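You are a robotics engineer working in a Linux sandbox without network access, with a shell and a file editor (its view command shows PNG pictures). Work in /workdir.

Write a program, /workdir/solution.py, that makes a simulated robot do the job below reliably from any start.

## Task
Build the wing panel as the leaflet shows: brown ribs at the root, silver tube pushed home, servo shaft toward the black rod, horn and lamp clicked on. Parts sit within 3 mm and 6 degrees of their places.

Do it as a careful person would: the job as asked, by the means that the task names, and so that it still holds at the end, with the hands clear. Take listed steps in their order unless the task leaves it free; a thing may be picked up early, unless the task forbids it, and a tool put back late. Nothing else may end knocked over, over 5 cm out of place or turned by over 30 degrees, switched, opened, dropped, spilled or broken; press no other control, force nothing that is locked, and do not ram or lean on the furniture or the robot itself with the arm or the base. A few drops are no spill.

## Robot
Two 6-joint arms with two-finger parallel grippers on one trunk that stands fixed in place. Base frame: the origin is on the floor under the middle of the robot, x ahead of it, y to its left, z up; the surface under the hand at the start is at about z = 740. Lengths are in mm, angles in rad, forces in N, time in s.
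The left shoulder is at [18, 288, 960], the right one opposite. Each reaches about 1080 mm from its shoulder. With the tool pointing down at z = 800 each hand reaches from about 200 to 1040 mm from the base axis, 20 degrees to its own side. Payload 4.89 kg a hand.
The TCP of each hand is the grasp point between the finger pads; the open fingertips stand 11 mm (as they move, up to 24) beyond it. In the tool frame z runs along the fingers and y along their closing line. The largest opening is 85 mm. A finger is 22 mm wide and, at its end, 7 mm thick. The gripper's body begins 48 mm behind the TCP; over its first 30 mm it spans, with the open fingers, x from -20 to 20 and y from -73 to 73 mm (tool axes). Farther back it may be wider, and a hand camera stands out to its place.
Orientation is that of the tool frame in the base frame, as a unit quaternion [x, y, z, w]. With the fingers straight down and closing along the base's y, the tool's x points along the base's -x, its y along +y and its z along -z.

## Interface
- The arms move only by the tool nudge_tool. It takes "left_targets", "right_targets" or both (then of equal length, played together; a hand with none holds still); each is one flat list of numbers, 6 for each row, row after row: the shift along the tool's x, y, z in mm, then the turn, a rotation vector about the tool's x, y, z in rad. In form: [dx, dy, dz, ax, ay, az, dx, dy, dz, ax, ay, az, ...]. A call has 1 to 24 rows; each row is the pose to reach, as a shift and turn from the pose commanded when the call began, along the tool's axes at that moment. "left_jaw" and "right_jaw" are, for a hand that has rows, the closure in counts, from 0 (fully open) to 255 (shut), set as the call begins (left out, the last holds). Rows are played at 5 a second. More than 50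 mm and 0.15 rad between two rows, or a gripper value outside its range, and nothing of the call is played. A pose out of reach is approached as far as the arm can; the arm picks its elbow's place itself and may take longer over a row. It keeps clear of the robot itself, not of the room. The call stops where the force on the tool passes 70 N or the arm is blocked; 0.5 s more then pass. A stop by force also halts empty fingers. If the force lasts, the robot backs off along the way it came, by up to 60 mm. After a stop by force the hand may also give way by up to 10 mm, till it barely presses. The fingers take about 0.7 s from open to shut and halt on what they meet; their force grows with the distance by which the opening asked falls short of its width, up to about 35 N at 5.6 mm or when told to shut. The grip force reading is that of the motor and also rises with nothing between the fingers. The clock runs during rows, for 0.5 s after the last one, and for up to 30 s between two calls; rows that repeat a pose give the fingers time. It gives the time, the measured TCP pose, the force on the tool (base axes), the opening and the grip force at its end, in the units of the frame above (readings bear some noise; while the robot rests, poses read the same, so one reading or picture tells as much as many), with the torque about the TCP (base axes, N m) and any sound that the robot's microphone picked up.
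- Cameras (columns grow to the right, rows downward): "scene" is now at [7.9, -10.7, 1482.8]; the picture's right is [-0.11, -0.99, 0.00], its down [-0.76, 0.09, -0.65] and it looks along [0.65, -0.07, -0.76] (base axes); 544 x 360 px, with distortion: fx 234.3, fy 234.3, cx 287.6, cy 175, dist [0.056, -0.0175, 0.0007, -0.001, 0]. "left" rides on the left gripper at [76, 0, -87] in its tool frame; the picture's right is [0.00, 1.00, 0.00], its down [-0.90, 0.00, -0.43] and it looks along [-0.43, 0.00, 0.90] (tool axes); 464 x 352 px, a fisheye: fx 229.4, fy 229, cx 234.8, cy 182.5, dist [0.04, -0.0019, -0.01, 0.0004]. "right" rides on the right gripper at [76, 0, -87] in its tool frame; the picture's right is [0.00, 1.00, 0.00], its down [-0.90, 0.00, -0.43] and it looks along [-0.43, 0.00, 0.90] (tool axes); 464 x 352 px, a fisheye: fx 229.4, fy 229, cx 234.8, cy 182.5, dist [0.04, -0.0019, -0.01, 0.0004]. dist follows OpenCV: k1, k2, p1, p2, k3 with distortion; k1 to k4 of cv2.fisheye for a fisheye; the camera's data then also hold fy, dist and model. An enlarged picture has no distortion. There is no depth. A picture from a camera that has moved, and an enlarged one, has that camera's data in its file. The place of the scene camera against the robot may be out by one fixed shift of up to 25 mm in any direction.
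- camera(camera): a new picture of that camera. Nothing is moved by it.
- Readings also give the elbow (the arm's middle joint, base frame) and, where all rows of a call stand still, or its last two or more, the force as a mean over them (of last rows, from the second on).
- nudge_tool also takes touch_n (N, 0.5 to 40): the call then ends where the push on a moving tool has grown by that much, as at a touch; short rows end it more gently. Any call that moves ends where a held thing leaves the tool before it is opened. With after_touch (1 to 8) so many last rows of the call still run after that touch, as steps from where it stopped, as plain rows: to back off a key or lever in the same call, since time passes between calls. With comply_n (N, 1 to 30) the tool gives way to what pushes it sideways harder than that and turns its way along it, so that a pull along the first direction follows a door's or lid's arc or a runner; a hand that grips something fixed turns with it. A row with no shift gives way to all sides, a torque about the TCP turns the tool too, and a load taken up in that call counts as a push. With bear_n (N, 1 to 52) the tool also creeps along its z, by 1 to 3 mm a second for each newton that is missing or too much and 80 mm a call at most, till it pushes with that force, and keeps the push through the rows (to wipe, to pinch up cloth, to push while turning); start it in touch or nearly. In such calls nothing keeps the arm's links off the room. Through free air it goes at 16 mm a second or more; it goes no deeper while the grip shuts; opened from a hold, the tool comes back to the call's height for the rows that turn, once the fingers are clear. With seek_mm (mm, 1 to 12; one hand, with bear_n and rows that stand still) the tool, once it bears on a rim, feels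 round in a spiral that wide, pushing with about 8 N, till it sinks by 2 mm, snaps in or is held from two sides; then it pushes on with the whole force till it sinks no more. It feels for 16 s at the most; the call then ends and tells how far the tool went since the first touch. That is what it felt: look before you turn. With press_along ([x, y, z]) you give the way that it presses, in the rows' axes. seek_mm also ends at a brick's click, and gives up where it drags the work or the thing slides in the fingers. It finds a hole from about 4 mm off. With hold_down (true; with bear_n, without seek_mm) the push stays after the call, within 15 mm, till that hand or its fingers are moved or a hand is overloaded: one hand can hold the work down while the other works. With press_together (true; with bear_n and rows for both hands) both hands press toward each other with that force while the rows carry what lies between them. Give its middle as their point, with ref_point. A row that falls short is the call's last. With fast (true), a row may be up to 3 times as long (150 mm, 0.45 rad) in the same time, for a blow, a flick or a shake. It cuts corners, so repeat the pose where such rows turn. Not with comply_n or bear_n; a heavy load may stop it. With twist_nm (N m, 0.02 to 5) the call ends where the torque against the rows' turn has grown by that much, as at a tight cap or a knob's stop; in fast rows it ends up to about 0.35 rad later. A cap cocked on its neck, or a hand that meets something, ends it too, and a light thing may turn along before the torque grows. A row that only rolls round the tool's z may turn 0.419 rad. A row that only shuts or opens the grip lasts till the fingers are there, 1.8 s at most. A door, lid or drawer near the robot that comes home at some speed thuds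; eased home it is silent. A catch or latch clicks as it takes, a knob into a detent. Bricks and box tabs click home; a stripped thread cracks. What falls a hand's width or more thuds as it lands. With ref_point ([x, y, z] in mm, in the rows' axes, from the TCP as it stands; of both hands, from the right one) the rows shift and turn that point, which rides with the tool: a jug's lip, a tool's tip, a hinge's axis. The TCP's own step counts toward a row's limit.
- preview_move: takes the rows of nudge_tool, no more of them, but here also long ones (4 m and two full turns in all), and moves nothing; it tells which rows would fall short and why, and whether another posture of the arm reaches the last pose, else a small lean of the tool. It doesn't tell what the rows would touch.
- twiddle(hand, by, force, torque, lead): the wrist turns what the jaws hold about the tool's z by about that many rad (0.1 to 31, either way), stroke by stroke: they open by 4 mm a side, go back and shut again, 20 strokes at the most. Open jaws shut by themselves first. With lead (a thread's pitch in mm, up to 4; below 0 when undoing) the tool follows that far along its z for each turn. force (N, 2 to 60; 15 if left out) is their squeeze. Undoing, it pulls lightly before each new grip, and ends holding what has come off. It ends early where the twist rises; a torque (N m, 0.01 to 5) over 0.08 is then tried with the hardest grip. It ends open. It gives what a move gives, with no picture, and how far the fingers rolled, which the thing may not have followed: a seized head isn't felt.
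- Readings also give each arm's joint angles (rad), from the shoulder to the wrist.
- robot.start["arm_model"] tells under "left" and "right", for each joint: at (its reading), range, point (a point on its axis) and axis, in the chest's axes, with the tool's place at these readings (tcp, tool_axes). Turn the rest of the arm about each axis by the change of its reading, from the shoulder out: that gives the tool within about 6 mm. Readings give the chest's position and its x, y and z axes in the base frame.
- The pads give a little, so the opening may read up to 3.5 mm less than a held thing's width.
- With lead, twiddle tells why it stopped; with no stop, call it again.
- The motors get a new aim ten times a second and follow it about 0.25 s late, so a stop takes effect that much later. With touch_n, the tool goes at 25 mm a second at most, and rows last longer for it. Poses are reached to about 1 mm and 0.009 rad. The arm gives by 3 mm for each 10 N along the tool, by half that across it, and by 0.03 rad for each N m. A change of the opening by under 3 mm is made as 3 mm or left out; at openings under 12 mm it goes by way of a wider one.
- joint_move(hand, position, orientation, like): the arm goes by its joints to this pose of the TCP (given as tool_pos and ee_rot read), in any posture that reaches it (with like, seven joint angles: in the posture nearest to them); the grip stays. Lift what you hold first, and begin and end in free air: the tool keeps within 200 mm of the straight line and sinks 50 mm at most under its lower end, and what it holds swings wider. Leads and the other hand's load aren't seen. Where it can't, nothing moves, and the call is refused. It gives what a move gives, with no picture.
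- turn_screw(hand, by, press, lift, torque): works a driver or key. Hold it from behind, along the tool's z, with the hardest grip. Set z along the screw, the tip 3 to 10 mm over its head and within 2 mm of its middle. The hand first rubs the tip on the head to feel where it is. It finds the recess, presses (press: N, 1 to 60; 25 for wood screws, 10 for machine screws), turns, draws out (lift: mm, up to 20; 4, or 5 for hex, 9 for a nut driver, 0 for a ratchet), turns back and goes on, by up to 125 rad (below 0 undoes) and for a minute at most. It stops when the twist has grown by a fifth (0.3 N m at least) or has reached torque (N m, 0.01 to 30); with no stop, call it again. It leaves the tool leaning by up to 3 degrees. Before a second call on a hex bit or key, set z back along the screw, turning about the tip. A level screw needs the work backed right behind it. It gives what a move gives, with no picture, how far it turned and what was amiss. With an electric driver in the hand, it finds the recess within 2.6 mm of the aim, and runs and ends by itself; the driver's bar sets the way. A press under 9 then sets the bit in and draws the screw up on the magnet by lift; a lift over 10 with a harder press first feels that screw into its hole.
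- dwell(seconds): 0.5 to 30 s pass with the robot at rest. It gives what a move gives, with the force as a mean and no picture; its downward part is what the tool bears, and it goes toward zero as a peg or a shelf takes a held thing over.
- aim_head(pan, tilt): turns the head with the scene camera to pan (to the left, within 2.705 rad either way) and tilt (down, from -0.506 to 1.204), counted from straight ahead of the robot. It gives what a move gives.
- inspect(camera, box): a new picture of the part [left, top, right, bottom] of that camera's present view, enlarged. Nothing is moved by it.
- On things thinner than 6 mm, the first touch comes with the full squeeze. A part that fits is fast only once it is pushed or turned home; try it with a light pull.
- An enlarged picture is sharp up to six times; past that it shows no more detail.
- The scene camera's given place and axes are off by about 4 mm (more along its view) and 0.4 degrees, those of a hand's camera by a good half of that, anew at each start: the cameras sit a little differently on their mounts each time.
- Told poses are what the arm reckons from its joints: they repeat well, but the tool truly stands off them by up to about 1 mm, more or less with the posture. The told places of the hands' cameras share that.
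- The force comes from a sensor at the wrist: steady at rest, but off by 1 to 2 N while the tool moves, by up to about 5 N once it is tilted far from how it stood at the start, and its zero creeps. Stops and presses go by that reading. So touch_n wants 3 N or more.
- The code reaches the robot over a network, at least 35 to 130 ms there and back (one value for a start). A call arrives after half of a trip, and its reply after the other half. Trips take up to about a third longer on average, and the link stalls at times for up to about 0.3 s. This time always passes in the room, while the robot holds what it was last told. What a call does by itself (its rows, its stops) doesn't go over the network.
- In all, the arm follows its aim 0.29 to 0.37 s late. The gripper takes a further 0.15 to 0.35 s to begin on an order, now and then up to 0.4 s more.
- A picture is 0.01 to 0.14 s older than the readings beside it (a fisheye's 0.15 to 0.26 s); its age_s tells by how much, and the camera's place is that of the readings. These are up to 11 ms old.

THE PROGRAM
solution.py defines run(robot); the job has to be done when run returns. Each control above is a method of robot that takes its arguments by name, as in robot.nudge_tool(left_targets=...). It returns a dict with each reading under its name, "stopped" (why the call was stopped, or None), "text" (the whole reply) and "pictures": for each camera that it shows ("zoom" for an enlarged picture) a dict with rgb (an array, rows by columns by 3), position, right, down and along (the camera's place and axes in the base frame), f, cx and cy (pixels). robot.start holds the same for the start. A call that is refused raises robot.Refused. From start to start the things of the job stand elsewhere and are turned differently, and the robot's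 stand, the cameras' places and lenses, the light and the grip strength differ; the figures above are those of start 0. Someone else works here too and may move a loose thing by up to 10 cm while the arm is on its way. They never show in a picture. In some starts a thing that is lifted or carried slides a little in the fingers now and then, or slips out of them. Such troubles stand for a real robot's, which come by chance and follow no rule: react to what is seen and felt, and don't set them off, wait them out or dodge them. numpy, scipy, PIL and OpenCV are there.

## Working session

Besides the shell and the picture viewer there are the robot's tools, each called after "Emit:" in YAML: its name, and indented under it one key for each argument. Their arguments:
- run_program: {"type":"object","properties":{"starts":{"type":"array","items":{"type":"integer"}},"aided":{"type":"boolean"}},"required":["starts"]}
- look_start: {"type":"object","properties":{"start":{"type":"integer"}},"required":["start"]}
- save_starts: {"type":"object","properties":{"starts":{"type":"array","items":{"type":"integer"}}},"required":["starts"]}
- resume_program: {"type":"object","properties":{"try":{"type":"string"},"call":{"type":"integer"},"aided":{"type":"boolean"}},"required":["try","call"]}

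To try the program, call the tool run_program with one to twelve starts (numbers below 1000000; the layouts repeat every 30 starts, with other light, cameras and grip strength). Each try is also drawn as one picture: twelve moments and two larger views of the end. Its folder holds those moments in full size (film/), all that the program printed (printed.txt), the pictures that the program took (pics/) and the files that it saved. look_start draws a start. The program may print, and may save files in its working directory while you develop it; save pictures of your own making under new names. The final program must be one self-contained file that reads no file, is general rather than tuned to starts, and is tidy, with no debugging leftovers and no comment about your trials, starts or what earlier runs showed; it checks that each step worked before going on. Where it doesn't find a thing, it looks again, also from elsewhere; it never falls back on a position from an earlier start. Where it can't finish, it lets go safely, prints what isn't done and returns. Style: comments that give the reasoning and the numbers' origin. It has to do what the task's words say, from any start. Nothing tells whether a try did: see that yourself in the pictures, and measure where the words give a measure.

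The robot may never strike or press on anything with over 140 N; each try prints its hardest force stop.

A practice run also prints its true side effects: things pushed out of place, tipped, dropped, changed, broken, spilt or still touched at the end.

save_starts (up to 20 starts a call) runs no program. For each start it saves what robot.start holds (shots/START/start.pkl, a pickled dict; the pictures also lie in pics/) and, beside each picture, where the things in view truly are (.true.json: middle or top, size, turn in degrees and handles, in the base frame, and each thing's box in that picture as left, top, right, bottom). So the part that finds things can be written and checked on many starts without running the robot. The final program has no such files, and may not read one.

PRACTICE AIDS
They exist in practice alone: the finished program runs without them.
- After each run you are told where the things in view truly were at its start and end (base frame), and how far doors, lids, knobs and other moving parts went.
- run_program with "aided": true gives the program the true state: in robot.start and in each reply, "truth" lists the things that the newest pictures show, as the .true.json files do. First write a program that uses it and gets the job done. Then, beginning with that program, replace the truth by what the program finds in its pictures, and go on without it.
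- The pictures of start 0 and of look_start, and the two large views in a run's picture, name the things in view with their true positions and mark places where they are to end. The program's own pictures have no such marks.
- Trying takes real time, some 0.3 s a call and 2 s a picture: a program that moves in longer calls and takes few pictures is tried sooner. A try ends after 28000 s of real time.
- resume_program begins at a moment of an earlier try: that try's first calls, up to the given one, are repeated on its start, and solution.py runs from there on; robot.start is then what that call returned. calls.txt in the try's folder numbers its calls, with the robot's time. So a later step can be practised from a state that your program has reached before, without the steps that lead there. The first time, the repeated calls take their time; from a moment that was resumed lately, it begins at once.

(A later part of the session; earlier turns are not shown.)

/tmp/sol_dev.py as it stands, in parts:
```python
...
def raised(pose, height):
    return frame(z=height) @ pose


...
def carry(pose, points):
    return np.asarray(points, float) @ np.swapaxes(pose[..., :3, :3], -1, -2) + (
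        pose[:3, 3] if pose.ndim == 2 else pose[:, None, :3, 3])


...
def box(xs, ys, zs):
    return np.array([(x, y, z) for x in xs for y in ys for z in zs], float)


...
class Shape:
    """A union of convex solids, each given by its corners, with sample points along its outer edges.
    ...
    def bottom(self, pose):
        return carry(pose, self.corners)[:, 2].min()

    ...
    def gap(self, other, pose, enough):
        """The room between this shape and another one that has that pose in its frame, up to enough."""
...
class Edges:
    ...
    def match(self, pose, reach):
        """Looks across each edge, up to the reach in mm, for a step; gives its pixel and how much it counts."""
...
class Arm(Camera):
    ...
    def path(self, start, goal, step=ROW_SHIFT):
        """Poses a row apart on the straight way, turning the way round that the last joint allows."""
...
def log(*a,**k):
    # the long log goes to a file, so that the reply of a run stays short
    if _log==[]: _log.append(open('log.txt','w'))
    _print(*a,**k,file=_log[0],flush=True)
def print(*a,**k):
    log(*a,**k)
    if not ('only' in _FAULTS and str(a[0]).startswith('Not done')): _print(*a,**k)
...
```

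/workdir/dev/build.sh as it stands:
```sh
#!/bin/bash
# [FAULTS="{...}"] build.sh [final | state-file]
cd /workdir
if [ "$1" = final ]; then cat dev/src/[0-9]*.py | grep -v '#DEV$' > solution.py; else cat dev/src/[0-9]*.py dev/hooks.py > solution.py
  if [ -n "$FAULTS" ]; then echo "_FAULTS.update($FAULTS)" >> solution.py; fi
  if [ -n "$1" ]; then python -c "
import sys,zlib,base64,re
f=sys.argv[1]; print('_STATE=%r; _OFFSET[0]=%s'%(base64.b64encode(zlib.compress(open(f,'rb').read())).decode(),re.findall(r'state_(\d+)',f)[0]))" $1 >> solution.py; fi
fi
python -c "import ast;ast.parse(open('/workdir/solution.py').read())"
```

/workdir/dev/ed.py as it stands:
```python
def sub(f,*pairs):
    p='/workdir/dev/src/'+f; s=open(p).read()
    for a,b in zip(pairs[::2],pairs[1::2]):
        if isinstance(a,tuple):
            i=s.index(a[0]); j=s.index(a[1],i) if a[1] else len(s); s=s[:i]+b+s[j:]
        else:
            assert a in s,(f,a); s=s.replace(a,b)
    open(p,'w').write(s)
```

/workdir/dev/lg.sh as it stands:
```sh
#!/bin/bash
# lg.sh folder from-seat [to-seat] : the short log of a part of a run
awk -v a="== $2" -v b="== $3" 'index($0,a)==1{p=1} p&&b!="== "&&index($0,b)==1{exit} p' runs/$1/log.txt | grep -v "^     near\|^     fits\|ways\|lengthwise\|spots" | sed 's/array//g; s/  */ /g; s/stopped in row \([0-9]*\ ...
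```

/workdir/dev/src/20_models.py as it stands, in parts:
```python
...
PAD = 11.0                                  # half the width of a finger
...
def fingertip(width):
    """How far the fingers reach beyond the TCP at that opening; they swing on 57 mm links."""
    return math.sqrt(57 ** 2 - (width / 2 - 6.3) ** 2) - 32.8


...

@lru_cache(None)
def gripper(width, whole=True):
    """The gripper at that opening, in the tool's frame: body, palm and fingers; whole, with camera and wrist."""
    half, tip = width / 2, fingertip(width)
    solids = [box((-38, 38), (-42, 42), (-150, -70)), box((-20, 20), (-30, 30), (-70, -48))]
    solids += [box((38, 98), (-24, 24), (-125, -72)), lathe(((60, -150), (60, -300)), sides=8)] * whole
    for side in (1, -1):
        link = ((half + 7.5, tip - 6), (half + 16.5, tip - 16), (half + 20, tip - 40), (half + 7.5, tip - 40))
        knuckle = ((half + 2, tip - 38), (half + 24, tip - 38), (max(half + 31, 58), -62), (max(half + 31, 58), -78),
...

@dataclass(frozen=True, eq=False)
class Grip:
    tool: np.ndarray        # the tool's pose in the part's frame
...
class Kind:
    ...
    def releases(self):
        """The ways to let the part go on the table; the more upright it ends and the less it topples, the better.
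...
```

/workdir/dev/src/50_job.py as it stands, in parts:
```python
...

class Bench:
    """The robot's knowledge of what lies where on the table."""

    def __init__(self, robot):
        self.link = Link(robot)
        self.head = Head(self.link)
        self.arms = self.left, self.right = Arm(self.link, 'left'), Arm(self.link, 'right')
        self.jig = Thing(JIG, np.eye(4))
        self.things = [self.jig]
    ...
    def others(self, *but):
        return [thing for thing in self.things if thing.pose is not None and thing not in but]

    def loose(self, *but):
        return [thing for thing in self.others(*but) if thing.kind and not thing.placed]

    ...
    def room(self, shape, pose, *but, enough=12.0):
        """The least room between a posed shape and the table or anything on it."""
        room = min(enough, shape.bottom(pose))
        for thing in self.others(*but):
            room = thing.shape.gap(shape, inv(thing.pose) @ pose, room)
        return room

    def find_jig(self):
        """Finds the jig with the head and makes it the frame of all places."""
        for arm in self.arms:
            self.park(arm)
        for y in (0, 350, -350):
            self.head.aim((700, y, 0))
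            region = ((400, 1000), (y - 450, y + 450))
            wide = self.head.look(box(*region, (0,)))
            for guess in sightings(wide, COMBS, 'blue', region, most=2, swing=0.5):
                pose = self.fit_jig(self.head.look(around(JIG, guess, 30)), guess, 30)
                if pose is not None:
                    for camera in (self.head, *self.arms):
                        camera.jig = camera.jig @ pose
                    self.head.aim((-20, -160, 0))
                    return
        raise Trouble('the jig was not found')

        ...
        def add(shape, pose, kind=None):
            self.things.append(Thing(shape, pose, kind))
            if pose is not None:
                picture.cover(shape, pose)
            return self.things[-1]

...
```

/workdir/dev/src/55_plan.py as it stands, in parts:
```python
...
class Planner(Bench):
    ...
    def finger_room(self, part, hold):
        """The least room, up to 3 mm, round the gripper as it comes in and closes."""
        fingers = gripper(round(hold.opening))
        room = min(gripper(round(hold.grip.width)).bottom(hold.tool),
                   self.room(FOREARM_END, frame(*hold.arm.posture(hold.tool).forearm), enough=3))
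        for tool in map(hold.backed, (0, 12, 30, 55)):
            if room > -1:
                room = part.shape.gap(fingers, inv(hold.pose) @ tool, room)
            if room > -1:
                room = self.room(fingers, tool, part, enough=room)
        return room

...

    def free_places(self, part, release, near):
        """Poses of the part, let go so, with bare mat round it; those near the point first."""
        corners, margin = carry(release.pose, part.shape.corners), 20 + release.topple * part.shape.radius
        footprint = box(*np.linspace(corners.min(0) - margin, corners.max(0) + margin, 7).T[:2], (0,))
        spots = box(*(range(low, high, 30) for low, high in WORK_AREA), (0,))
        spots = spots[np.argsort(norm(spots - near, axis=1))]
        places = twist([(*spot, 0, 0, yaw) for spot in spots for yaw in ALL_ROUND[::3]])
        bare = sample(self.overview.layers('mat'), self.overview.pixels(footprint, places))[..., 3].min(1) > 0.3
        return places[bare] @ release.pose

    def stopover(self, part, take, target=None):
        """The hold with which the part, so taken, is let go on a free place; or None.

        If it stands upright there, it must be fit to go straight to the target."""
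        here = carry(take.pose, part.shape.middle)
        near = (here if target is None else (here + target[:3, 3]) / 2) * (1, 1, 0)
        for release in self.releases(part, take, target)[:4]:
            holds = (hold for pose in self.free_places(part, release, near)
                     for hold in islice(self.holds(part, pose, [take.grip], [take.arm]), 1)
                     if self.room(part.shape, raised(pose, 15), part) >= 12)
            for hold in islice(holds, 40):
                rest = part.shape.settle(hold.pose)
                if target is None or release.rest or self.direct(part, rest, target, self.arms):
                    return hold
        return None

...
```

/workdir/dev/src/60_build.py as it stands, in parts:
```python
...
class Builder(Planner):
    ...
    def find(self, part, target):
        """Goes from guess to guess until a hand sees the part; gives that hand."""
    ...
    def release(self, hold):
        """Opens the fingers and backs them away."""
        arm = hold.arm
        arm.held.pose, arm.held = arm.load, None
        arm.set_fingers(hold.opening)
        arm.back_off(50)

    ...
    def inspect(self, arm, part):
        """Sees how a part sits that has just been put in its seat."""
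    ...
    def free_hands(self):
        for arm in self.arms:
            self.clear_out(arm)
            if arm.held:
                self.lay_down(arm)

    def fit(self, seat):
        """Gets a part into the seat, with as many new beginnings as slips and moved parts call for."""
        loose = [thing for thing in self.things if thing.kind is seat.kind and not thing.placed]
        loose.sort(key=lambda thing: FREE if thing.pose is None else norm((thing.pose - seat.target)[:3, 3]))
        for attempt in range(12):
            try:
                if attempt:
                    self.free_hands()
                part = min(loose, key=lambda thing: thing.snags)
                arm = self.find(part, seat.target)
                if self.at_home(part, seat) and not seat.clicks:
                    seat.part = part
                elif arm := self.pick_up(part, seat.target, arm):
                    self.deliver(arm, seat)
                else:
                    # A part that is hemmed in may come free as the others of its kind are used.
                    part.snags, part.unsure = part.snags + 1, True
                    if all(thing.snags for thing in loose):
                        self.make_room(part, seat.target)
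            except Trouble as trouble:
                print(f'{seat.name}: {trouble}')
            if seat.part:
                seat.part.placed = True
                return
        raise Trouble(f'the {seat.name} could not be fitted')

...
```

```bash
cd /workdir; dev/lg.sh 037_start7 "rib 1" "zzz" | cut -c1-130 | grep -v "held\|feel\|placed\|refit"| head -64; echo; dev/lg.sh 037_start12 "rib 3" "rib 5" | cut -c1-130 | grep -v "refit"| head -50
```

```text
== rib 1 call 40 t 67.1
 sight [-0.56 0.33 0.22 -0. -0.03 -0.01] 0.66
 grasp right [0. 0. 19.] dir [0. 0. -1.] w 4.0 lean 0.0 roll -0.02 cost 0.0 call 47
 closed 3.9 miss [-0.09 0.04 -0.27 0.24 0.03 -0.01] force [-0.6, 0.0, 0.2]
 INJECT
 DROP at [140.58 -369.36 61. -0.36 0.02 -1.02] width 0.0 call 56
rib 1: the brown rib slipped out of the fingers
 discover [127. -389. 15.] 0.56 (([150.93, -389.74, 2.3]), ([1. , 0.02, -0.]), ([-0.02, 1. , -0.])) call 75
 sight [0.03 -0.08 -0.15 -0.01 -0.01 -0.04] 0.71
 sight [-0.24 -0.03 0.18 -0.01 -0.05 -0.04] 0.67
 grasp right [0. 0. 19.] dir [0. 0. -1.] w 4.0 lean 0.0 roll 0.1 cost 0.0 call 87
 closed 3.9 miss [-0.05 0.16 0.13 -0.22 0.16 -0.14] force [-0.7, -0.2, 0.0]
 INJECT
 DROP at [142.54 -458.15 46.74 0.1 -0. -0.92] width 0.0 call 96
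rib 1: the brown rib slipped out of the fingers
 discover [152. -491. 15.] 0.49 (([161.69, -484.26, 23.83]), ([0.99, -0.08, -0.06]), ([0.09, 0.36, 0.93])) call 115
 sight [0.24 -0.38 0.13 -0.15 -0.02 0.08] 0.5
 sight [-0. -0.19 -0.01 0.03 0.02 -0.01] 0.63
 grasp right [0. 0. 19.] dir [0. 0. -1.] w 4.0 lean 0.0 roll 0.18 cost 0.0 call 126
 closed 3.9 miss [0.1 0.39 -0.43 -0.03 0.2 0.21] force [-0.2, -0.1, 0.0]
 INJECT
 DROP at [78.14 -601.47 45.72 -0.02 -0.15 -1.09] width 0.0 call 135
rib 1: the brown rib slipped out of the fingers
 discover [145. -598. 15.] 0.49 (([158.78, -602.04, 19.41]), ([1. , -0.02, -0.]), ([0., 0., 1.])) call 154
 sight [0.07 -0.06 0.19 0.03 -0.03 -0.] 0.64
 grasp right [0. 0. 19.] dir [0. 0. -1.] w 4.0 lean 0.0 roll 0.18 cost 0.0 call 161
 closed 3.9 miss [-0.26 0.18 0.27 0.17 0.06 0.05] force [-0.2, -0.1, 0.2]
== rib 2 call 180 t 287.1
 discover [129. -390. 15.] 0.55 (([150.86, -389.71, 2.31]), ([1. , 0.02, -0.]), ([-0.02, 1. , -0.])) call 198
 sight [0.16 -0.2 -0.09 -0.01 -0.01 -0.06] 0.71
 make room None
 shove right [52.72 -396.23 25.45] [49.99 0.86 0.] False call 202
 shoved [53.26 0.96 0.33] [-0.8, -0.5, -0.4] None
 discover [152. -495. 15.] 0.58 (([202.36, -387.8 , 2.06]), ([1. , 0.04, 0.]), ([-0.04, 1. , 0.])) call 227
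 sight [-0.11 -0.37 -0.32 -0.01 -0.14 0.06] 0.74
 grasp right [58. 0. 10.] dir [0. 1. -0.] w 17.1 lean 0.0 roll -0.03 cost 5.6 call 234
 closed 16.8 miss [0.09 0.39 -0.25 0.16 -0.23 -0.02] force [-0.5, -0.5, 0.4]
 meeting [0.06 -0.18 -2.86 -0.11 -3.09 0.3] 0.62
 grasp left [0. 0. 19.] dir [0. 0. -1.] w 4.0 lean 0.79 roll 0.17 cost 0.0 call 252
 closed 3.9 miss [0.1 0.24 -0.01 0.14 0.33 -0.01] force [-0.2, -1.7, -2.8]
== rib 3 call 273 t 445.2
 discover [151. -495. 15.] 0.5 (([161.87, -485.59, 23.86]), ([1. , -0.08, -0.06]), ([0.09, 0.38, 0.92])) call 291
 sight [0.21 -0.36 0.11 0.15 -0.03 -0.05] 0.51
 make room ('balsa rib', ([165.23, -514.43, 7.89]))
 sight [0.27 0.38 -0.11 -0.05 0.01 0.08] 0.8
 grasp right [40. 0. 19.] dir [-0.2 0. -0.98] w 4.0 lean 0.35 roll -0.09 cost 6.2 call 302
 closed 3.9 miss [-0.32 0.17 0.11 -0.05 -0.13 0.01] force [-0.1, -0.6, -1.1]
 lay down [280. -470. 0. 0. 0. 90.01] call 306
 INJECT
 DROP at [164.87 -514.41 43.61 -16.73 -0.16 -0.69] width 0.0 call 309
rib 3: the balsa rib slipped out of the fingers
 discover [154. -497. 15.] 0.48 (([161.98, -485.98, 24.41]), ([1. , -0.07, -0.07]), ([0.09, 0.42, 0.9])) call 328
 sight [0.08 0.28 0.4 -0.02 -0.17 0.05] 0.52
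 grasp right [-25. 0. 14.] dir [0. 0.88 -0.48] w 26.5 lean 0.63 roll 0.22 cost 9.5 call 335
rib 3: the fingers met something on their way to the brown rib
 discover [153. -477. 15.] 0.47 (([164.5 , -466.98, 24.64]), ([0.99, -0.11, -0.07]), ([0.11, 0.43, 0.9])) call 355
 sight [-0.02 -0.01 0.18 -0.03 -0.18 0.13] 0.54
 grasp right [-25. 0. 14.] dir [0. 0.88 -0.48] w 26.5 lean 0.62 roll 0.13 cost 10.7 call 362
rib 3: the fingers met something on their way to the brown rib
 discover [154. -465. 15.] 0.47 (([166.23, -456.02, 24.3]), ([0.99, -0.14, -0.07]), ([0.12, 0.43, 0.9])) call 382
 sight [0.28 -0.06 0.28 -0.09 -0.07 -0.02] 0.55
 grasp right [-10. -0. 14.] dir [0. 0.76 -0.64] w 24.0 lean 0.42 roll -0.01 cost 8.7 call 389
rib 3: the fingers met something on their way to the brown rib
 discover [159. -464. 15.] 0.48 (([167.36, -455.6 , 23.7]), ([0.99, -0.14, -0.06]), ([0.12, 0.43, 0.9])) call 409

== rib 3 call 221 t 425.5
 sight [-0.87 0.96 0.07 -0.02 0.05 0.02] 0.55
 grasp right [-0. 0. 19.] dir [0.2 0. -0.98] w 4.0 lean 0.2 roll 0.17 cost 1.2 call 228
 closed 4.0 miss [-0.07 -0.1 0.02 -0.13 0.04 0.09] force [-0.5, 0.2, -0.9]
 INJECT
 DROP at [89.18 -615.8 46.22 -0.04 -0.09 4.38] width 0.0 call 235
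rib 3: the brown rib slipped out of the fingers
 discover [74. -613. 15.] 0.46 (([89.62, -615.82, 21.32]), ([1. , 0.08, 0.]), ([-0., -0., 1.])) call 252
 sight [0.21 0.03 0.05 -0.03 0.02 -0.01] 0.63
 grasp right [-0. 0. 19.] dir [0.2 0. -0.98] w 4.0 lean 0.2 roll 0.17 cost 0.8 call 259
 closed 4.0 miss [-0.18 0.1 -0.41 -0.02 -0.12 0.16] force [-0.4, 0.3, 0.2]
 held [0.14 -0.03 -0.25 -0.16 -0.2 0.09] 0.52 call 269
 feel [0. 0.] [-0.01 0.02 2.81 0.12 -0.13 0.16] [-0.2, 1.0, -0.2] stop
 held [0.01 -0.07 -0.28 -0.12 -0.25 0.01] 0.55 call 275
 feel [0. 0.] [0.2 0.19 2.79 -0.12 -0.38 0.18] [-0.2, 0.6, -0.4] stop
 feel [1. 0.] [0.9 -0.01 2.79 -0.12 -0.38 0.18] [-0.1, 0.4, -0.2] stop
 feel [-1. 0.] [-1.3 -0.11 2.69 -0.12 -0.38 0.18] [-0.7, 0.3, 0.1] stop
 feel [0. 1.] [-0.63 0.39 2.77 -0.09 -0.15 -0.05] [-1.1, -0.6, 0.2] stop
 feel [0. -1.] [-0.34 -0.21 2.58 -0.09 -0.15 -0.05] [-0.3, 0.8, 0.7] stop
 feel [2. 0.] [1.16 -0.01 2.68 -0.09 -0.15 -0.05] [-0.3, 0.3, 0.8] stop
 feel [-2. 0.] [-2.91 -0.5 2.47 -0.09 -0.04 -0.05] [-0.3, 0.2, 0.5] stop
 placed [-1.04 -0.22 0.03 0.03 -0. -0.01] 0.57
== rib 4 call 294 t 529.4
 sight [1.15 -0.51 0.21 0. -0.03 -0.19] 0.8
 grasp right [-0. 0. 19.] dir [0.2 0. -0.98] w 4.0 lean 0.2 roll -0.07 cost 0.8 call 301
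 closed 4.0 miss [0.08 -0.42 0.48 -0.2 0.05 0.13] force [-0.2, 0.1, -0.6]
 INJECT
 DROP at [75.46 -437.1 46.62 -0.03 -0.33 4.19] width 0.0 call 308
rib 4: the balsa rib slipped out of the fingers
 discover [67. -438. 15.] 0.66 (([76.71, -437.03, 20.28]), ([1. , 0.07, -0.]), ([0., 0., 1.])) call 325
 sight [0.29 -0.25 0.04 -0.03 -0.03 -0.03] 0.81
 grasp right [-0. 0. 19.] dir [0.2 0. -0.98] w 4.0 lean 0.2 roll -0.07 cost 0.8 call 332
 closed 4.0 miss [-0.08 0.55 0.03 -0.04 0.05 -0.07] force [-0.7, 0.5, -0.3]
 held [0.1 -0.24 -0.18 -0.04 -0.13 0.19] 0.61 call 342
 feel [0. 0.] [0.41 0.08 5.84 0.03 0.12 0.04] [-0.6, 0.3, -0.6] stop
 held [-0.16 0.02 -0.16 -0.05 -0.07 -0.13] 0.59 call 348
 feel [0. 0.] [-0.54 0.05 5.48 0.1 0.05 -0.08] [-0.3, 0.4, 0.2] stop
 feel [1. 0.] [0.76 0.24 5.39 0.1 0.05 -0.08] [-0.7, 0.5, -0.1] stop
 feel [-1. 0.] [-1.44 -0.32 5.38 -0.02 0.05 0.03] [-0.3, -0.2, 0.4] stop
 feel [0. 1.] [-0.64 0.28 5.38 -0.01 0.05 -0.09] [0.0, -0.8, 0.2] stop
 feel [0. -1.] [-0.74 -0.45 5.39 0.1 0.05 -0.08] [0.2, 0.4, 0.5] stop
 feel [2. 0.] [1.26 -0.33 5.59 -0.01 0.05 -0.09] [-0.2, 0.3, 0.3] stop
 feel [-2. 0.] [-3.34 0.29 5.48 -0.01 0.05 -0.09] [-0.3, -0.3, -0.2] stop
 held [0.02 0.02 -0.16 -0.07 -0.09 -0.11] 0.6 call 366
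 feel [2. 0.] [-0.48 -0.01 5.66 -0.08 -0.05 -0.19] [-1.0, -0.2, 0.6] stop
 feel [3. 0.] [1.22 -0.01 5.46 -0.08 -0.05 -0.19] [-0.4, 0.4, -0.1] stop
 feel [1. 0.] [-0.98 -0.41 5.66 -0.08 -0.05 -0.19] [-1.0, 0.3, 0.4] stop
 feel [2. 1.] [-0.08 0.09 5.76 -0.08 -0.05 -0.19] [-1.2, -0.2, 0.0] stop
 feel [2. -1.] [-0.28 -0.44 5.56 0.03 -0.05 -0.18] [-0.8, 0.7, 0.5] stop
 feel [4. 0.] [1.52 -0.51 5.67 -0.08 -0.05 -0.19] [-0.9, 0.2, -0.3] stop
```

```bash
cd /workdir; grep "feel" runs/037_start12/log.txt | sed -n '3p;11p;12p' | cut -c1-330; dev/lg.sh 037_start12 "rib 4" "rib 5" | tail -12; python dev/cases.py runs/037_start12 340 348 3 0.8 confirm
```

```text
   feel [0. 0.] [-0.01  0.02  2.81  0.12 -0.13  0.16] [-0.2, 1.0, -0.2] stopped in row 11 (right hand): the force on the tool changed by as much as was asked; the commanded pose now lies on the row's line, as far along as the tool got
   feel [0. 0.] [0.41 0.08 5.84 0.03 0.12 0.04] [-0.6, 0.3, -0.6] stopped in row 8 (right hand): the force on the tool changed by as much as was asked; the commanded pose now lies on the row's line, as far along as the tool got
   feel [0. 0.] [-0.54  0.05  5.48  0.1   0.05 -0.08] [-0.3, 0.4, 0.2] stopped in row 9 (right hand): the force on the tool changed by as much as was asked; the commanded pose now lies on the row's line, as far along as the tool got
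 feel [2. -1.] [-0.28 -0.44 5.56 0.03 -0.05 -0.18] [-0.8, 0.7, 0.5] stop
 feel [4. 0.] [1.52 -0.51 5.67 -0.08 -0.05 -0.19] [-0.9, 0.2, -0.3] stop
 feel [0. 0.] [-2.78 -0. 5.65 -0.08 -0.05 -0.19] [0.2, 0.3, -0.6] stop
rib 4: the rib 4 does not go home
 lay down [-20. -500. 0. 0. 0. 90.01] call 382
 discover [-11. -515. 15.] 0.71 (([-18.73, -501.32, 14.01]), ([-0.01, 1. , -0.]), ([0., 0., 1.])) call 405
 sight [0.31 -0.15 0.31 -0.07 -0.03 0.03] 0.86
 grasp right [25. 0. 19.] dir [0.2 0. -0.98] w 4.0 lean 0.2 roll 1.54 cost 1.9 call 412
 closed 4.0 miss [-0.09 -0.11 0.04 -0.03 0.12 -0.04] force [-0.1, 0.2, 0.3]
 held [0.23 0.06 0.27 0.03 0.22 0.28] 0.63 call 423
 feel [1. 0.] [0.69 0.5 -0.13 -0.12 0.05 -0.02] [-0.7, 0.5, -0.3] stop
 placed [0.29 0.35 0.12 -0.03 0.05 -0.08] 0.68
```

View /tmp/m.png

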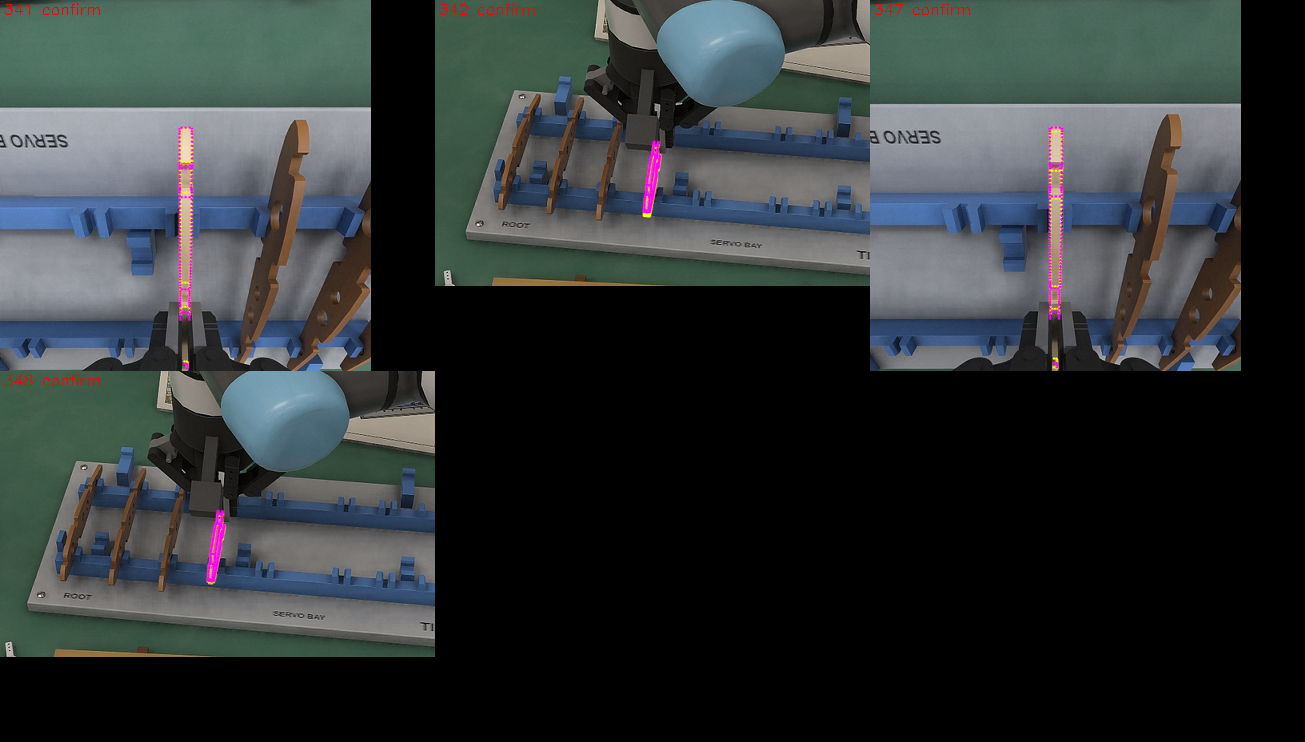

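```bash
cd /workdir; python - <<'E'
import glob,re
for f in sorted(glob.glob('runs/0[123]*/log.txt')):
    seat=g=None; seen=set()
    for l in open(f):
        if l.startswith('=='): seat=l[3:].split(' call')[0]
        if l.startswith('   grasp'): g=re.sub(r'\s+',' ',l)[7:70]
        m=re.match(r'   feel \[.*?\] \[(.*?)\]',l)
        if m and seat and seat.startswith('rib'):
            z=float(m.group(1).split()[2])
            if z>1.8 and (seat,g) not in seen: seen.add((seat,g)); print(f[5:-8],seat,z,g)
E
grep -h "grasp\|==\|feel" runs/037_start12/log.txt | awk '/grasp/{g=$0} /feel/{if(g)print g" | "$0; g=""}' | sed 's/  */ /g' | cut -c1-150; sed -n 343,346p runs/037_start12/calls.txt
```

```text
025_start11 rib 3 2.6 right [ 0. 0. 19.] dir [ 0. 0. -1.] w 4.0 lean 0.0 roll -0.22 c
025_start2 rib 5 2.36 right [ 0. 0. 19.] dir [ 0. 0. -1.] w 4.0 lean 0.0 roll 0.27 co
025_start7 rib 4 5.64 right [ 0. 0. 19.] dir [ 0. 0. -1.] w 4.0 lean 0.0 roll -0.1 co
025_start7 rib 4 9.52 left [ 0. 0. 19.] dir [ 0. 0. -1.] w 4.0 lean 0.01 roll 0.38 co
026_start16 rib 6 12.73 right [ 0. 0. 19.] dir [ 0. 0. -1.] w 4.0 lean 0.0 roll 0.06 co
032_start14 rib 4 12.06 right [ 0. 0. 19.] dir [ 0. 0. -1.] w 4.0 lean 0.0 roll 0.02 co
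033_start11 rib 6 8.86 left [-0. 0. 19.] dir [ 0.2 0. -0.98] w 4.0 lean 1.47 roll 2.14
036_start13 rib 5 2.28 right [ 0. 0. 19.] dir [ 0. 0. -1.] w 4.0 lean 0.0 roll -0.26 c
037_start12 rib 3 2.81 right [-0. 0. 19.] dir [ 0.2 0. -0.98] w 4.0 lean 0.2 roll 0.17
037_start12 rib 4 5.84 right [-0. 0. 19.] dir [ 0.2 0. -0.98] w 4.0 lean 0.2 roll -0.0
 grasp left [ 0. 0. 19.] dir [ 0. 0. -1.] w 4.0 lean 0.0 roll 2.26 cost 0.2 call 146 | feel [0. 0.] [ 0.05 -0.06 0.73 0.13 0. -0.05] [0.1, 0.3, 0.6] s
 grasp right [ 0. 0. 19.] dir [ 0.39 0. -0.92] w 4.0 lean 0.4 roll 0.09 cost 2.0 call 203 | feel [0. 0.] [ 0.35 0.25 -0. 0.15 0.04 -0.1 ] [-0.1, 0.1, 
 grasp right [-0. 0. 19.] dir [ 0.2 0. -0.98] w 4.0 lean 0.2 roll 0.17 cost 0.8 call 259 | feel [0. 0.] [-0.01 0.02 2.81 0.12 -0.13 0.16] [-0.2, 1.0, 
 grasp right [-0. 0. 19.] dir [ 0.2 0. -0.98] w 4.0 lean 0.2 roll -0.07 cost 0.8 call 332 | feel [0. 0.] [0.41 0.08 5.84 0.03 0.12 0.04] [-0.6, 0.3, -
 grasp right [25. 0. 19.] dir [ 0.2 0. -0.98] w 4.0 lean 0.2 roll 1.54 cost 1.9 call 412 | feel [1. 0.] [ 0.69 0.5 -0.13 -0.12 0.05 -0.02] [-0.7, 0.5,
 grasp left [ 0. 0. 19.] dir [ 0. 0. -1.] w 4.0 lean 0.79 roll -2.28 cost 0.3 call 489 | feel [0. 0.] [ 0.05 0.13 -0.39 0.2 0.06 -0.07] [0.0, 0.6, 0.8
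 grasp right [ 0. 0. 19.] dir [ 0. 0. -1.] w 4.0 lean 0.0 roll -0.0 cost 0.0 call 554 | feel [0. 0.] [-0.36 -0.08 0.39 -0.14 0.02 0.1 ] [-0.8, 0.1, 0.
343 605.8 s nudge_tool
344 608.0 s nudge_tool
345 609.1 s nudge_tool
346 610.2 s nudge_tool
```

```bash
cd /workdir; grep -A6 "call 332" runs/037_start12/log.txt | grep near | sed 's/  */ /g'; cp solution.py /tmp/keep.py; cat > solution.py <<'E'
import numpy as np, cv2
def run(robot):
    r=robot.camera(camera='scene'); p=r['pictures']['scene']
    t=np.array(r.get('right_tool_pos',robot.start['right_tool_pos'])); print(t, robot.start['right_ee_rot'],robot.start['right_joint angles'])
    v=t-np.array(p['position']); u=p['cx']+p['f']*(v@p['right'])/(v@p['along']); w=p['cy']+p['f']*(v@p['down'])/(v@p['along'])
    z=robot.inspect(camera='scene',box=[int(u-40),int(w-24),int(u+40),int(w+30)])['pictures']['zoom']
    cv2.imwrite('a.png',np.asarray(z['rgb'])[:,:,::-1])
    z=robot.camera(camera='right')['pictures']['right']; cv2.imwrite('b.png',np.asarray(z['rgb'])[:,:,::-1])
    for f in (8,12,16):
        r=robot.nudge_tool(right_targets=sum([[0.2*k*1.0,0,0.98*k*1.0,0,0,0] for k in range(1,8)],[]),touch_n=f)
        print(r['right_tool_pos'],r['right_ee_rot'],r['right_wrist_force'],r['right_moment'],r['stopped'])
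E
```

```text
 near 0.55 [ 1.38 -1.24 -0.08 -0. 0. -0.01] far 0.55 [ 1.37 -1.25 -0.1 -0. -0. -0. ]
 near 0.52 [-0.31 -0.17 0.09 -0. 0. 0. ] far 0.52 [-0.36 -0.18 0.15 -0. 0. -0. ]
 near 0.61 [ 0.1 -0.24 -0.18 -0.04 -0.13 0.19] far 0.63 [ 0.88 -0.17 -2.78 -0.05 -2.44 0.14]
```

Emit:
resume_program:
  try: "037_start12"
  call: 344

```text
start 12: the program ran to its end; ended at 615 s after 6 calls; force stops 0; side effects: wg rib is still touched; picture: runs/038_start12/film.png
truly, at the start (base frame, mm): spruce spar middle [580.0, 79.0, 757.0], turned -87.0 degrees; spruce spar middle [614.0, 81.0, 757.0], turned -87.0 degrees; spruce spar middle [647.0, 83.0, 757.0], turned -87.0 degrees; plywood rib middle [854.0, -291.0, 759.0], turned -86.0 degrees; plywood rib middle [847.0, -201.0, 759.0], turned -86.0 degrees; plywood rib middle [858.0, -351.0, 759.0], turned -86.0 degrees; balsa rib middle [844.0, -172.0, 759.0], turned -86.0 degrees; balsa rib middle [851.0, -261.0, 759.0], turned -86.0 degrees; balsa rib middle [856.0, -321.0, 759.0], turned -86.0 degrees; balsa rib middle [849.0, -231.0, 759.0], turned -86.0 degrees; white wing tip middle [679.0, -232.0, 757.0], turned -10.0 degrees; carbon rod middle [811.0, 450.0, 757.0], turned 10.0 degrees; aluminium joiner tube middle [818.0, 415.0, 758.0], turned 10.0 degrees; trailing edge strip middle [803.0, 493.0, 756.0], turned 10.0 degrees; servo mount middle [726.0, 573.0, 747.0], turned -87.0 degrees; aileron servo middle [605.0, 350.0, 757.0], turned -68.0 degrees
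truly, at the end (base frame, mm): spruce spar middle [580.0, 79.0, 757.0], turned -87.0 degrees; spruce spar middle [614.0, 81.0, 757.0], turned -87.0 degrees; spruce spar middle [647.0, 83.0, 757.0], turned -87.0 degrees; plywood rib middle [793.0, 221.0, 784.0], turned -90.0 degrees; plywood rib middle [793.0, 265.0, 784.0], turned -90.0 degrees; plywood rib middle [790.0, 175.0, 784.0], turned -90.0 degrees; balsa rib middle [793.0, 131.0, 784.0], turned -90.0 degrees; balsa rib middle [851.0, -260.0, 759.0], turned -86.0 degrees; balsa rib middle [856.0, -320.0, 759.0], turned -86.0 degrees; balsa rib middle [849.0, -230.0, 759.0], turned -86.0 degrees; white wing tip middle [679.0, -232.0, 757.0], turned -10.0 degrees; carbon rod middle [811.0, 450.0, 757.0], turned 10.0 degrees; aluminium joiner tube middle [818.0, 415.0, 758.0], turned 10.0 degrees; trailing edge strip middle [803.0, 493.0, 756.0], turned 10.0 degrees; servo mount middle [726.0, 573.0, 747.0], turned -87.0 degrees; aileron servo middle [605.0, 350.0, 757.0], turned -68.0 degrees
[790.3 130.6 808.9] [0.0, 0.995, 0.002, 0.096] [0.524, 1.161, 0.0, 0.668, 1.997, 1.662, 0.515]
[790.3, 130.6, 808.8] [-0.001, 0.995, 0.002, 0.097] [-0.2, 0.0, -0.2] [0.04, -0.11, -0.02] stopped in row 7 (right hand): the force on the tool changed by as much as was asked; the commanded pose now lies on the row's line, as far along as the tool got
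[790.3, 130.7, 808.8] [0.0, 0.995, 0.002, 0.097] [-0.9, 0.2, 0.3] [0.0, -0.18, -0.04] stopped in row 7 (right hand): the force on the tool changed by as much as was asked; the commanded pose now lies on the row's line, as far along as the tool got
[790.3, 130.7, 808.7] [0.0, 0.995, 0.003, 0.097] [-2.2, -1.2, 11.2] [-0.06, 0.02, -0.05] None
```

```bash
cd /workdir; cp /tmp/keep.py solution.py; python -c "
import cv2,numpy as np
a=cv2.imread('runs/038_start12/a.png'); b=cv2.imread('runs/038_start12/b.png'); b=cv2.resize(b,(b.shape[1]*a.shape[0]//b.shape[0],a.shape[0])); cv2.imwrite('/tmp/m.png',np.hstack([a,b]))"
```

```text
(no output)
```

View /tmp/m.png

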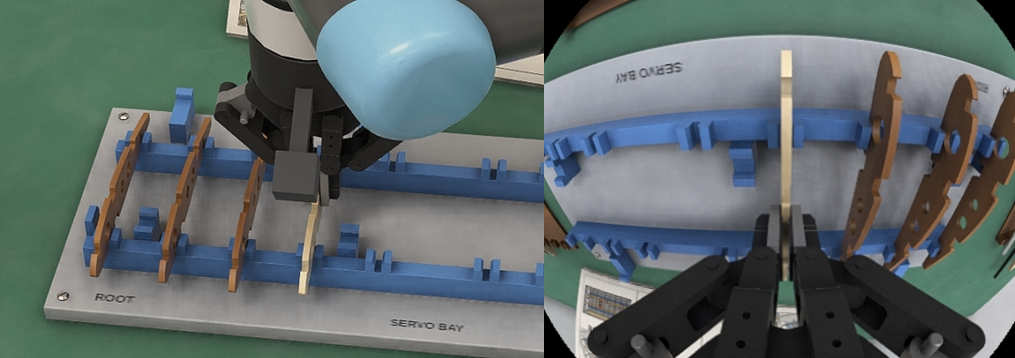

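```bash
cd /workdir; python - <<'E'
import sys; sys.path.insert(0,'dev')
from ed import sub
sub('60_build.py','''                if attempt:
                    self.free_hands()
''','''                if attempt:
                    self.free_hands()
                for thing in self.things:
                    # A neighbour that slipped as it was set aside may be in the way again.
                    if thing.pose is None and thing.trace is not None and thing not in loose:
                        self.find(thing, None)
''')
E
grep -n "lose(\|\.trace" dev/src/*.py | cut -c1-140; FAULTS="{'limit':600,'only':['rib 3','rib 4','rib 5','rib 6','rib 7'],'all':1,'seed':6,'early':5,'share':0.9,'rows':18}" dev/build.sh runs/037_start7/state_273.pkl
```

```text
dev/src/40_robot.py:246:                part.lose(self.load)
dev/src/50_job.py:27:    def lose(self, trace):
dev/src/50_job.py:28:        self.pose, self.trace, self.unsure = None, trace, False
dev/src/50_job.py:214:        trace = np.zeros(3) if part.trace is None else carry(part.trace, part.shape.middle) * (1, 1, 0)
dev/src/60_build.py:83:            part.lose(part.pose)
dev/src/60_build.py:91:            part.lose(part.pose)
dev/src/60_build.py:131:            part.lose(part.pose)
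dev/src/60_build.py:166:        part.lose(shifted(part.pose, way))
dev/src/60_build.py:342:            part.lose(target)
dev/src/60_build.py:410:                    if thing.pose is None and thing.trace is not None and thing not in loose:
```

Emit:
resume_program:
  try: "037_start7"
  call: 273
  aided: true

```text
start 7: the program ran to its end; ended at 1925 s after 602 calls; force stops 0; side effects: none; picture: runs/039_start7/film.png
truly, at the start (base frame, mm): spruce spar middle [490.0, -26.0, 757.0], turned -95.0 degrees; spruce spar middle [523.0, -28.0, 757.0], turned -95.0 degrees; spruce spar middle [557.0, -31.0, 757.0], turned -95.0 degrees; plywood rib middle [832.0, -376.0, 759.0], turned -91.0 degrees; plywood rib middle [834.0, -286.0, 759.0], turned -91.0 degrees; plywood rib middle [831.0, -436.0, 759.0], turned -91.0 degrees; balsa rib middle [834.0, -256.0, 759.0], turned -91.0 degrees; balsa rib middle [833.0, -346.0, 759.0], turned -91.0 degrees; balsa rib middle [832.0, -406.0, 759.0], turned -91.0 degrees; balsa rib middle [833.0, -316.0, 759.0], turned -91.0 degrees; white wing tip middle [634.0, -368.0, 757.0], turned 144.0 degrees; carbon rod middle [705.0, 423.0, 757.0], turned 4.0 degrees; aluminium joiner tube middle [708.0, 388.0, 758.0], turned 4.0 degrees; trailing edge strip middle [703.0, 467.0, 756.0], turned 4.0 degrees; servo mount middle [754.0, 276.0, 747.0], turned -30.0 degrees; aileron servo middle [666.0, 252.0, 757.0], turned -19.0 degrees
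truly, at the end (base frame, mm): spruce spar middle [490.0, -26.0, 757.0], turned -95.0 degrees; spruce spar middle [523.0, -28.0, 757.0], turned -95.0 degrees; spruce spar middle [557.0, -31.0, 757.0], turned -95.0 degrees; plywood rib middle [828.0, -326.0, 759.0], turned -95.0 degrees; plywood rib middle [693.0, 120.0, 784.0], turned -90.0 degrees; plywood rib middle [693.0, 165.0, 784.0], turned -90.0 degrees; balsa rib middle [838.0, -258.0, 759.0], turned -95.0 degrees; balsa rib middle [977.0, -424.0, 742.0], turned -44.0 degrees; balsa rib middle [826.0, -404.0, 759.0], turned -95.0 degrees; balsa rib middle [833.0, -317.0, 759.0], turned -95.0 degrees; white wing tip middle [634.0, -368.0, 757.0], turned 144.0 degrees; carbon rod middle [705.0, 423.0, 757.0], turned 4.0 degrees; aluminium joiner tube middle [708.0, 388.0, 758.0], turned 4.0 degrees; trailing edge strip middle [703.0, 467.0, 756.0], turned 4.0 degrees; servo mount middle [754.0, 276.0, 747.0], turned -30.0 degrees; aileron servo middle [666.0, 252.0, 757.0], turned -19.0 degrees
rib 3: the balsa rib slipped out of the fingers
rib 3: the fingers did not close on the brown rib
rib 3: the fingers cannot get at the brown rib
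rib 3: the fingers cannot get at the brown rib
rib 3: the fingers cannot get at the brown rib
rib 3: the fingers cannot get at the brown rib
rib 3: the fingers cannot get at the brown rib
FAILED rib 3 
given up
OFF: ['rib 1 [-1.6, -1.2, 0.2]', 'rib 2 [-1.9, -1.2, 0.1]']
```

```bash
cd /workdir; dev/lg.sh 039_start7 "rib 3" "zzz" | cut -c1-130 | grep -v "held\|feel\|placed"| head -42; python dev/cases.py runs/039_start7 100 175 4 0.6 sight
```

```text
== rib 3 call 0 t 445.4
 discover [150. -496. 15.] 0.5 (([161.9 , -485.53, 23.79]), ([1. , -0.08, -0.06]), ([0.09, 0.37, 0.92])) call 18
 sight [0.21 -0.24 0.2 0.01 -0.03 0.] 0.49
 make room ('balsa rib', ([165.25, -514.41, 7.84]))
 sight [0.25 0.49 0.03 -0.04 0.01 0.09] 0.78
 grasp right [40. 0. 19.] dir [-0.2 0. -0.98] w 4.0 lean 0.35 roll -0.09 cost 6.1 call 29
 closed 3.9 miss [-0.32 -0.16 -0.08 0.22 -0.03 -0.09] force [-0.3, -0.3, -0.7]
 lay down [280. -470. 0. 0. 0. 90.01] call 33
 INJECT
 DROP at [177.84 -510.33 44.65 -13.73 0.02 12.21] width 0.0 call 38
rib 3: the balsa rib slipped out of the fingers
 discover [157. -516. 15.] 0.7 (([169.25, -520.86, 15.22]), ([0.99, -0.1 , -0.]), ([-0.1 , -0.99, 0.])) call 57
 sight [0.14 0.21 0.01 0.01 -0.03 0.08] 0.84
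 discover [150. -495. 15.] 0.5 (([162. , -485.76, 23.97]), ([1. , -0.07, -0.07]), ([0.09, 0.39, 0.92])) call 79
 sight [0.28 -0.55 -0.05 0.05 -0.02 -0.1] 0.53
 make room ('balsa rib', ([170.85, -506.97, 15.41]))
 sight [-0.11 0.09 0.02 0. 0.01 0.03] 0.85
 grasp right [-10. 0. 10.] dir [-0. -1. 0.] w 28.0 lean 0.0 roll -0.02 cost 6.3 call 90
 closed 27.9 miss [-0.16 -0.47 -0.09 -0.05 0.13 -0.05] force [-0.8, -0.7, -0.6]
 lay down [266. -440. 4.44 69.29 69.29 69.29] call 94
 discover [154. -482. 15.] 0.23 (([160.07, -490.94, 14.42]), ([-1. , 0.06, 0.05]), ([0. , -0.64, 0.77])) call 121
 discover [162. -569. 15.] 0.48 (([161.98, -485.44, 24.48]), ([1. , -0.07, -0.07]), ([0.09, 0.39, 0.92])) call 129
 sight [0.01 -0.22 0.14 0. -0.08 -0.1] 0.53
 grasp right [-25. 0. 14.] dir [0. 0.88 -0.48] w 26.5 lean 0.67 roll 0.23 cost 11.2 call 136
 closed 8.4 miss [-0.03 -0.91 -0.08 0.09 0.06 -0.06] force [-0.4, -1.4, 1.5]
rib 3: the fingers did not close on the brown rib
 refit None [-4.15 1. 0.1 -0.01 0.17 -4.68] 0.22 0.4
 refit None [2.03 -1.71 0.56 -0.02 -0.2 0.09] 0.23 0.34
 refit balsa rib [0.46 -5.55 -0.21 0.04 0.02 2.31] 0.15 0.59
 refit balsa rib [0.86 2.83 -0.62 -8.12 0.14 -1.68] 0.28 0.46
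 discover [142. -492. 15.] 0.47 (([161.16, -493.19, 20.71]), ([1. , -0.09, 0.]), ([-0., 0., 1.])) call 161
 sight [0.1 -0.18 0.09 0.22 -0. 0.01] 0.61
 make room ('balsa rib', ([265.71, -439.98, 5.23]))
 discover [256. -442. 15.] 0.7 (([281.32, -440.38, 1.03]), ([0.02, 1. , 0.]), ([1. , -0.02, 0.])) call 183
 sight [-2.14 0.22 0.73 -0.09 0.04 -0.07] 0.65
rib 3: the fingers cannot get at the brown rib
 refit balsa rib [0.17 -3.73 -0.27 -8.42 -0.2 1.41] 0.48 0.65
 discover [144. -490. 15.] 0.49 (([161.24, -493.02, 20.14]), ([1. , -0.09, -0.]), ([0., 0., 1.])) call 207
 sight [0.26 0.12 0.17 0.2 -0.04 -0.02] 0.6
 make room None
rib 3: the fingers cannot get at the brown rib
 discover [147. -520. 15.] 0.4 (([165.95, -494.04, 12.16]), ([0.99, -0.09, -0.13]), ([-0.13, 0.01, -0.99])) call 229
```

View /tmp/m.png

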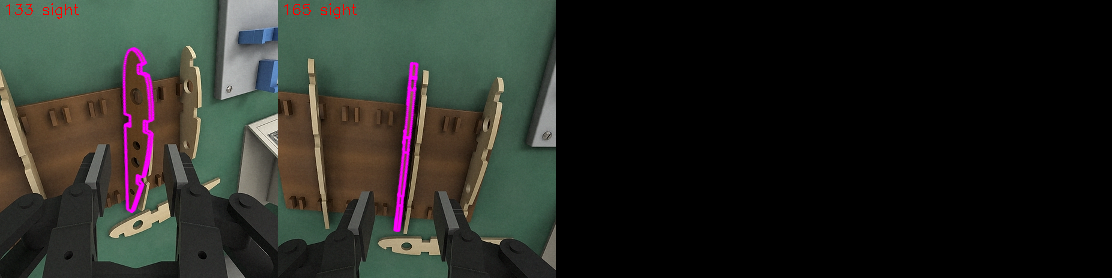

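```bash
cd /workdir; python - <<'E'
import sys; sys.path.insert(0,'dev')
from ed import sub
sub('20_models.py','''@dataclass(frozen=True, eq=False)
class Grip:''','''@lru_cache(None)
def bite(width):
    """The space between the fingers."""
    return Shape([box((-PAD, PAD), (-width / 2, width / 2), (fingertip(width) - 38, fingertip(width)))], 4.0)


@dataclass(frozen=True, eq=False)
class Grip:''')
sub('55_plan.py','''        for tool in map(hold.backed, (0, 12, 30, 55)):
''','''        for other in self.loose(part):
            room = other.shape.gap(bite(round(hold.opening)), inv(other.pose) @ hold.tool, room)
        for tool in map(hold.backed, (0, 12, 30, 55)):
''','''    def free_places(self, part, release, near):
        """Poses of the part, let go so, with bare mat round it; those near the point first."""
        corners, margin = carry(release.pose, part.shape.corners), 20 + release.topple * part.shape.radius
''','''    def free_places(self, part, release, near, margin):
        """Poses of the part, let go so, with that margin of bare mat round it; those near the point first."""
        corners, margin = carry(release.pose, part.shape.corners), margin + release.topple * part.shape.radius
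''','''        for release in self.releases(part, take, target)[:4]:
            holds = (hold for pose in self.free_places(part, release, near)
''','''        for release, margin in product(self.releases(part, take, target)[:4], (60, 20)):
            holds = (hold for pose in self.free_places(part, release, near, margin)
''','if self.room(part.shape, raised(pose, 15), part) >= 12)','if self.room(part.shape, raised(pose, margin), part, enough=margin) > 0.75 * margin)')
E
grep -n "raised(pose, margin)" -B4 -A6 dev/src/55_plan.py
```

```text
150-        near = (here if target is None else (here + target[:3, 3]) / 2) * (1, 1, 0)
151-        for release, margin in product(self.releases(part, take, target)[:4], (60, 20)):
152-            holds = (hold for pose in self.free_places(part, release, near, margin)
153-                     for hold in islice(self.holds(part, pose, [take.grip], [take.arm]), 1)
154:                     if self.room(part.shape, raised(pose, margin), part, enough=margin) > 0.75 * margin)
155-            for hold in islice(holds, 40):
156-                rest = part.shape.settle(hold.pose)
157-                if target is None or release.rest or self.direct(part, rest, target, self.arms):
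158-                    return hold
159-        return None
160-
```

```bash
cd /workdir; python - <<'E'
import sys; sys.path.insert(0,'dev')
from ed import sub
sub('55_plan.py','if self.room(part.shape, raised(pose, margin), part, enough=margin) > 0.75 * margin)','if clearance(part.shape, pose, self.others(part), margin) > 0.6 * margin)',
'''        for other in self.loose(part):
            room = other.shape.gap(bite(round(hold.opening)), inv(other.pose) @ hold.tool, room)
''','''        room = clearance(bite(round(hold.opening)), hold.tool, self.loose(part), room)
''')
sub('50_job.py',('''        room = min(enough, shape.bottom(pose))
''','''    def find_jig'''),'''        return clearance(shape, pose, self.others(*but), min(enough, shape.bottom(pose)))

''','''class Bench:''','''def clearance(shape, pose, things, enough):
    """The least room, up to enough, between a posed shape and the things."""
    for thing in things:
        enough = thing.shape.gap(shape, inv(thing.pose) @ pose, enough)
    return enough


class Bench:''')
E
FAULTS="{'limit':600,'only':['rib 3','rib 4','rib 5','rib 6','rib 7'],'all':0}" dev/build.sh runs/037_start7/state_273.pkl
```

```text
(no output)
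```

Emit:
resume_program:
  try: "037_start7"
  call: 273
  aided: true

```text
start 7: the program ran to its end; ended at 1385 s after 484 calls; force stops 0; side effects: none; picture: runs/040_start7/film.png
truly, at the start (base frame, mm): spruce spar middle [490.0, -26.0, 757.0], turned -95.0 degrees; spruce spar middle [523.0, -28.0, 757.0], turned -95.0 degrees; spruce spar middle [557.0, -31.0, 757.0], turned -95.0 degrees; plywood rib middle [832.0, -376.0, 759.0], turned -91.0 degrees; plywood rib middle [834.0, -286.0, 759.0], turned -91.0 degrees; plywood rib middle [831.0, -436.0, 759.0], turned -91.0 degrees; balsa rib middle [834.0, -256.0, 759.0], turned -91.0 degrees; balsa rib middle [833.0, -346.0, 759.0], turned -91.0 degrees; balsa rib middle [832.0, -406.0, 759.0], turned -91.0 degrees; balsa rib middle [833.0, -316.0, 759.0], turned -91.0 degrees; white wing tip middle [634.0, -368.0, 757.0], turned 144.0 degrees; carbon rod middle [705.0, 423.0, 757.0], turned 4.0 degrees; aluminium joiner tube middle [708.0, 388.0, 758.0], turned 4.0 degrees; trailing edge strip middle [703.0, 467.0, 756.0], turned 4.0 degrees; servo mount middle [754.0, 276.0, 747.0], turned -30.0 degrees; aileron servo middle [666.0, 252.0, 757.0], turned -19.0 degrees
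truly, at the end (base frame, mm): spruce spar middle [490.0, -26.0, 757.0], turned -95.0 degrees; spruce spar middle [523.0, -28.0, 757.0], turned -95.0 degrees; spruce spar middle [557.0, -31.0, 757.0], turned -95.0 degrees; plywood rib middle [693.0, 75.0, 784.0], turned -90.0 degrees; plywood rib middle [693.0, 120.0, 784.0], turned -90.0 degrees; plywood rib middle [693.0, 165.0, 784.0], turned -90.0 degrees; balsa rib middle [693.0, 30.0, 784.0], turned -90.0 degrees; balsa rib middle [693.0, -125.0, 784.0], turned -90.0 degrees; balsa rib middle [693.0, -14.0, 784.0], turned -90.0 degrees; balsa rib middle [693.0, -85.0, 784.0], turned -90.0 degrees; white wing tip middle [634.0, -368.0, 757.0], turned 144.0 degrees; carbon rod middle [705.0, 423.0, 757.0], turned 4.0 degrees; aluminium joiner tube middle [708.0, 388.0, 758.0], turned 4.0 degrees; trailing edge strip middle [703.0, 467.0, 756.0], turned 4.0 degrees; servo mount middle [754.0, 276.0, 747.0], turned -30.0 degrees; aileron servo middle [666.0, 252.0, 757.0], turned -19.0 degrees
rib 3: the fingers cannot get at the brown rib
rib 3: the fingers cannot get at the brown rib
rib 3: the fingers cannot get at the brown rib
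OFF: ['rib 6 [-2.0, -0.2, 0.3]', 'rib 7 [-2.3, -0.2, 0.3]']
```

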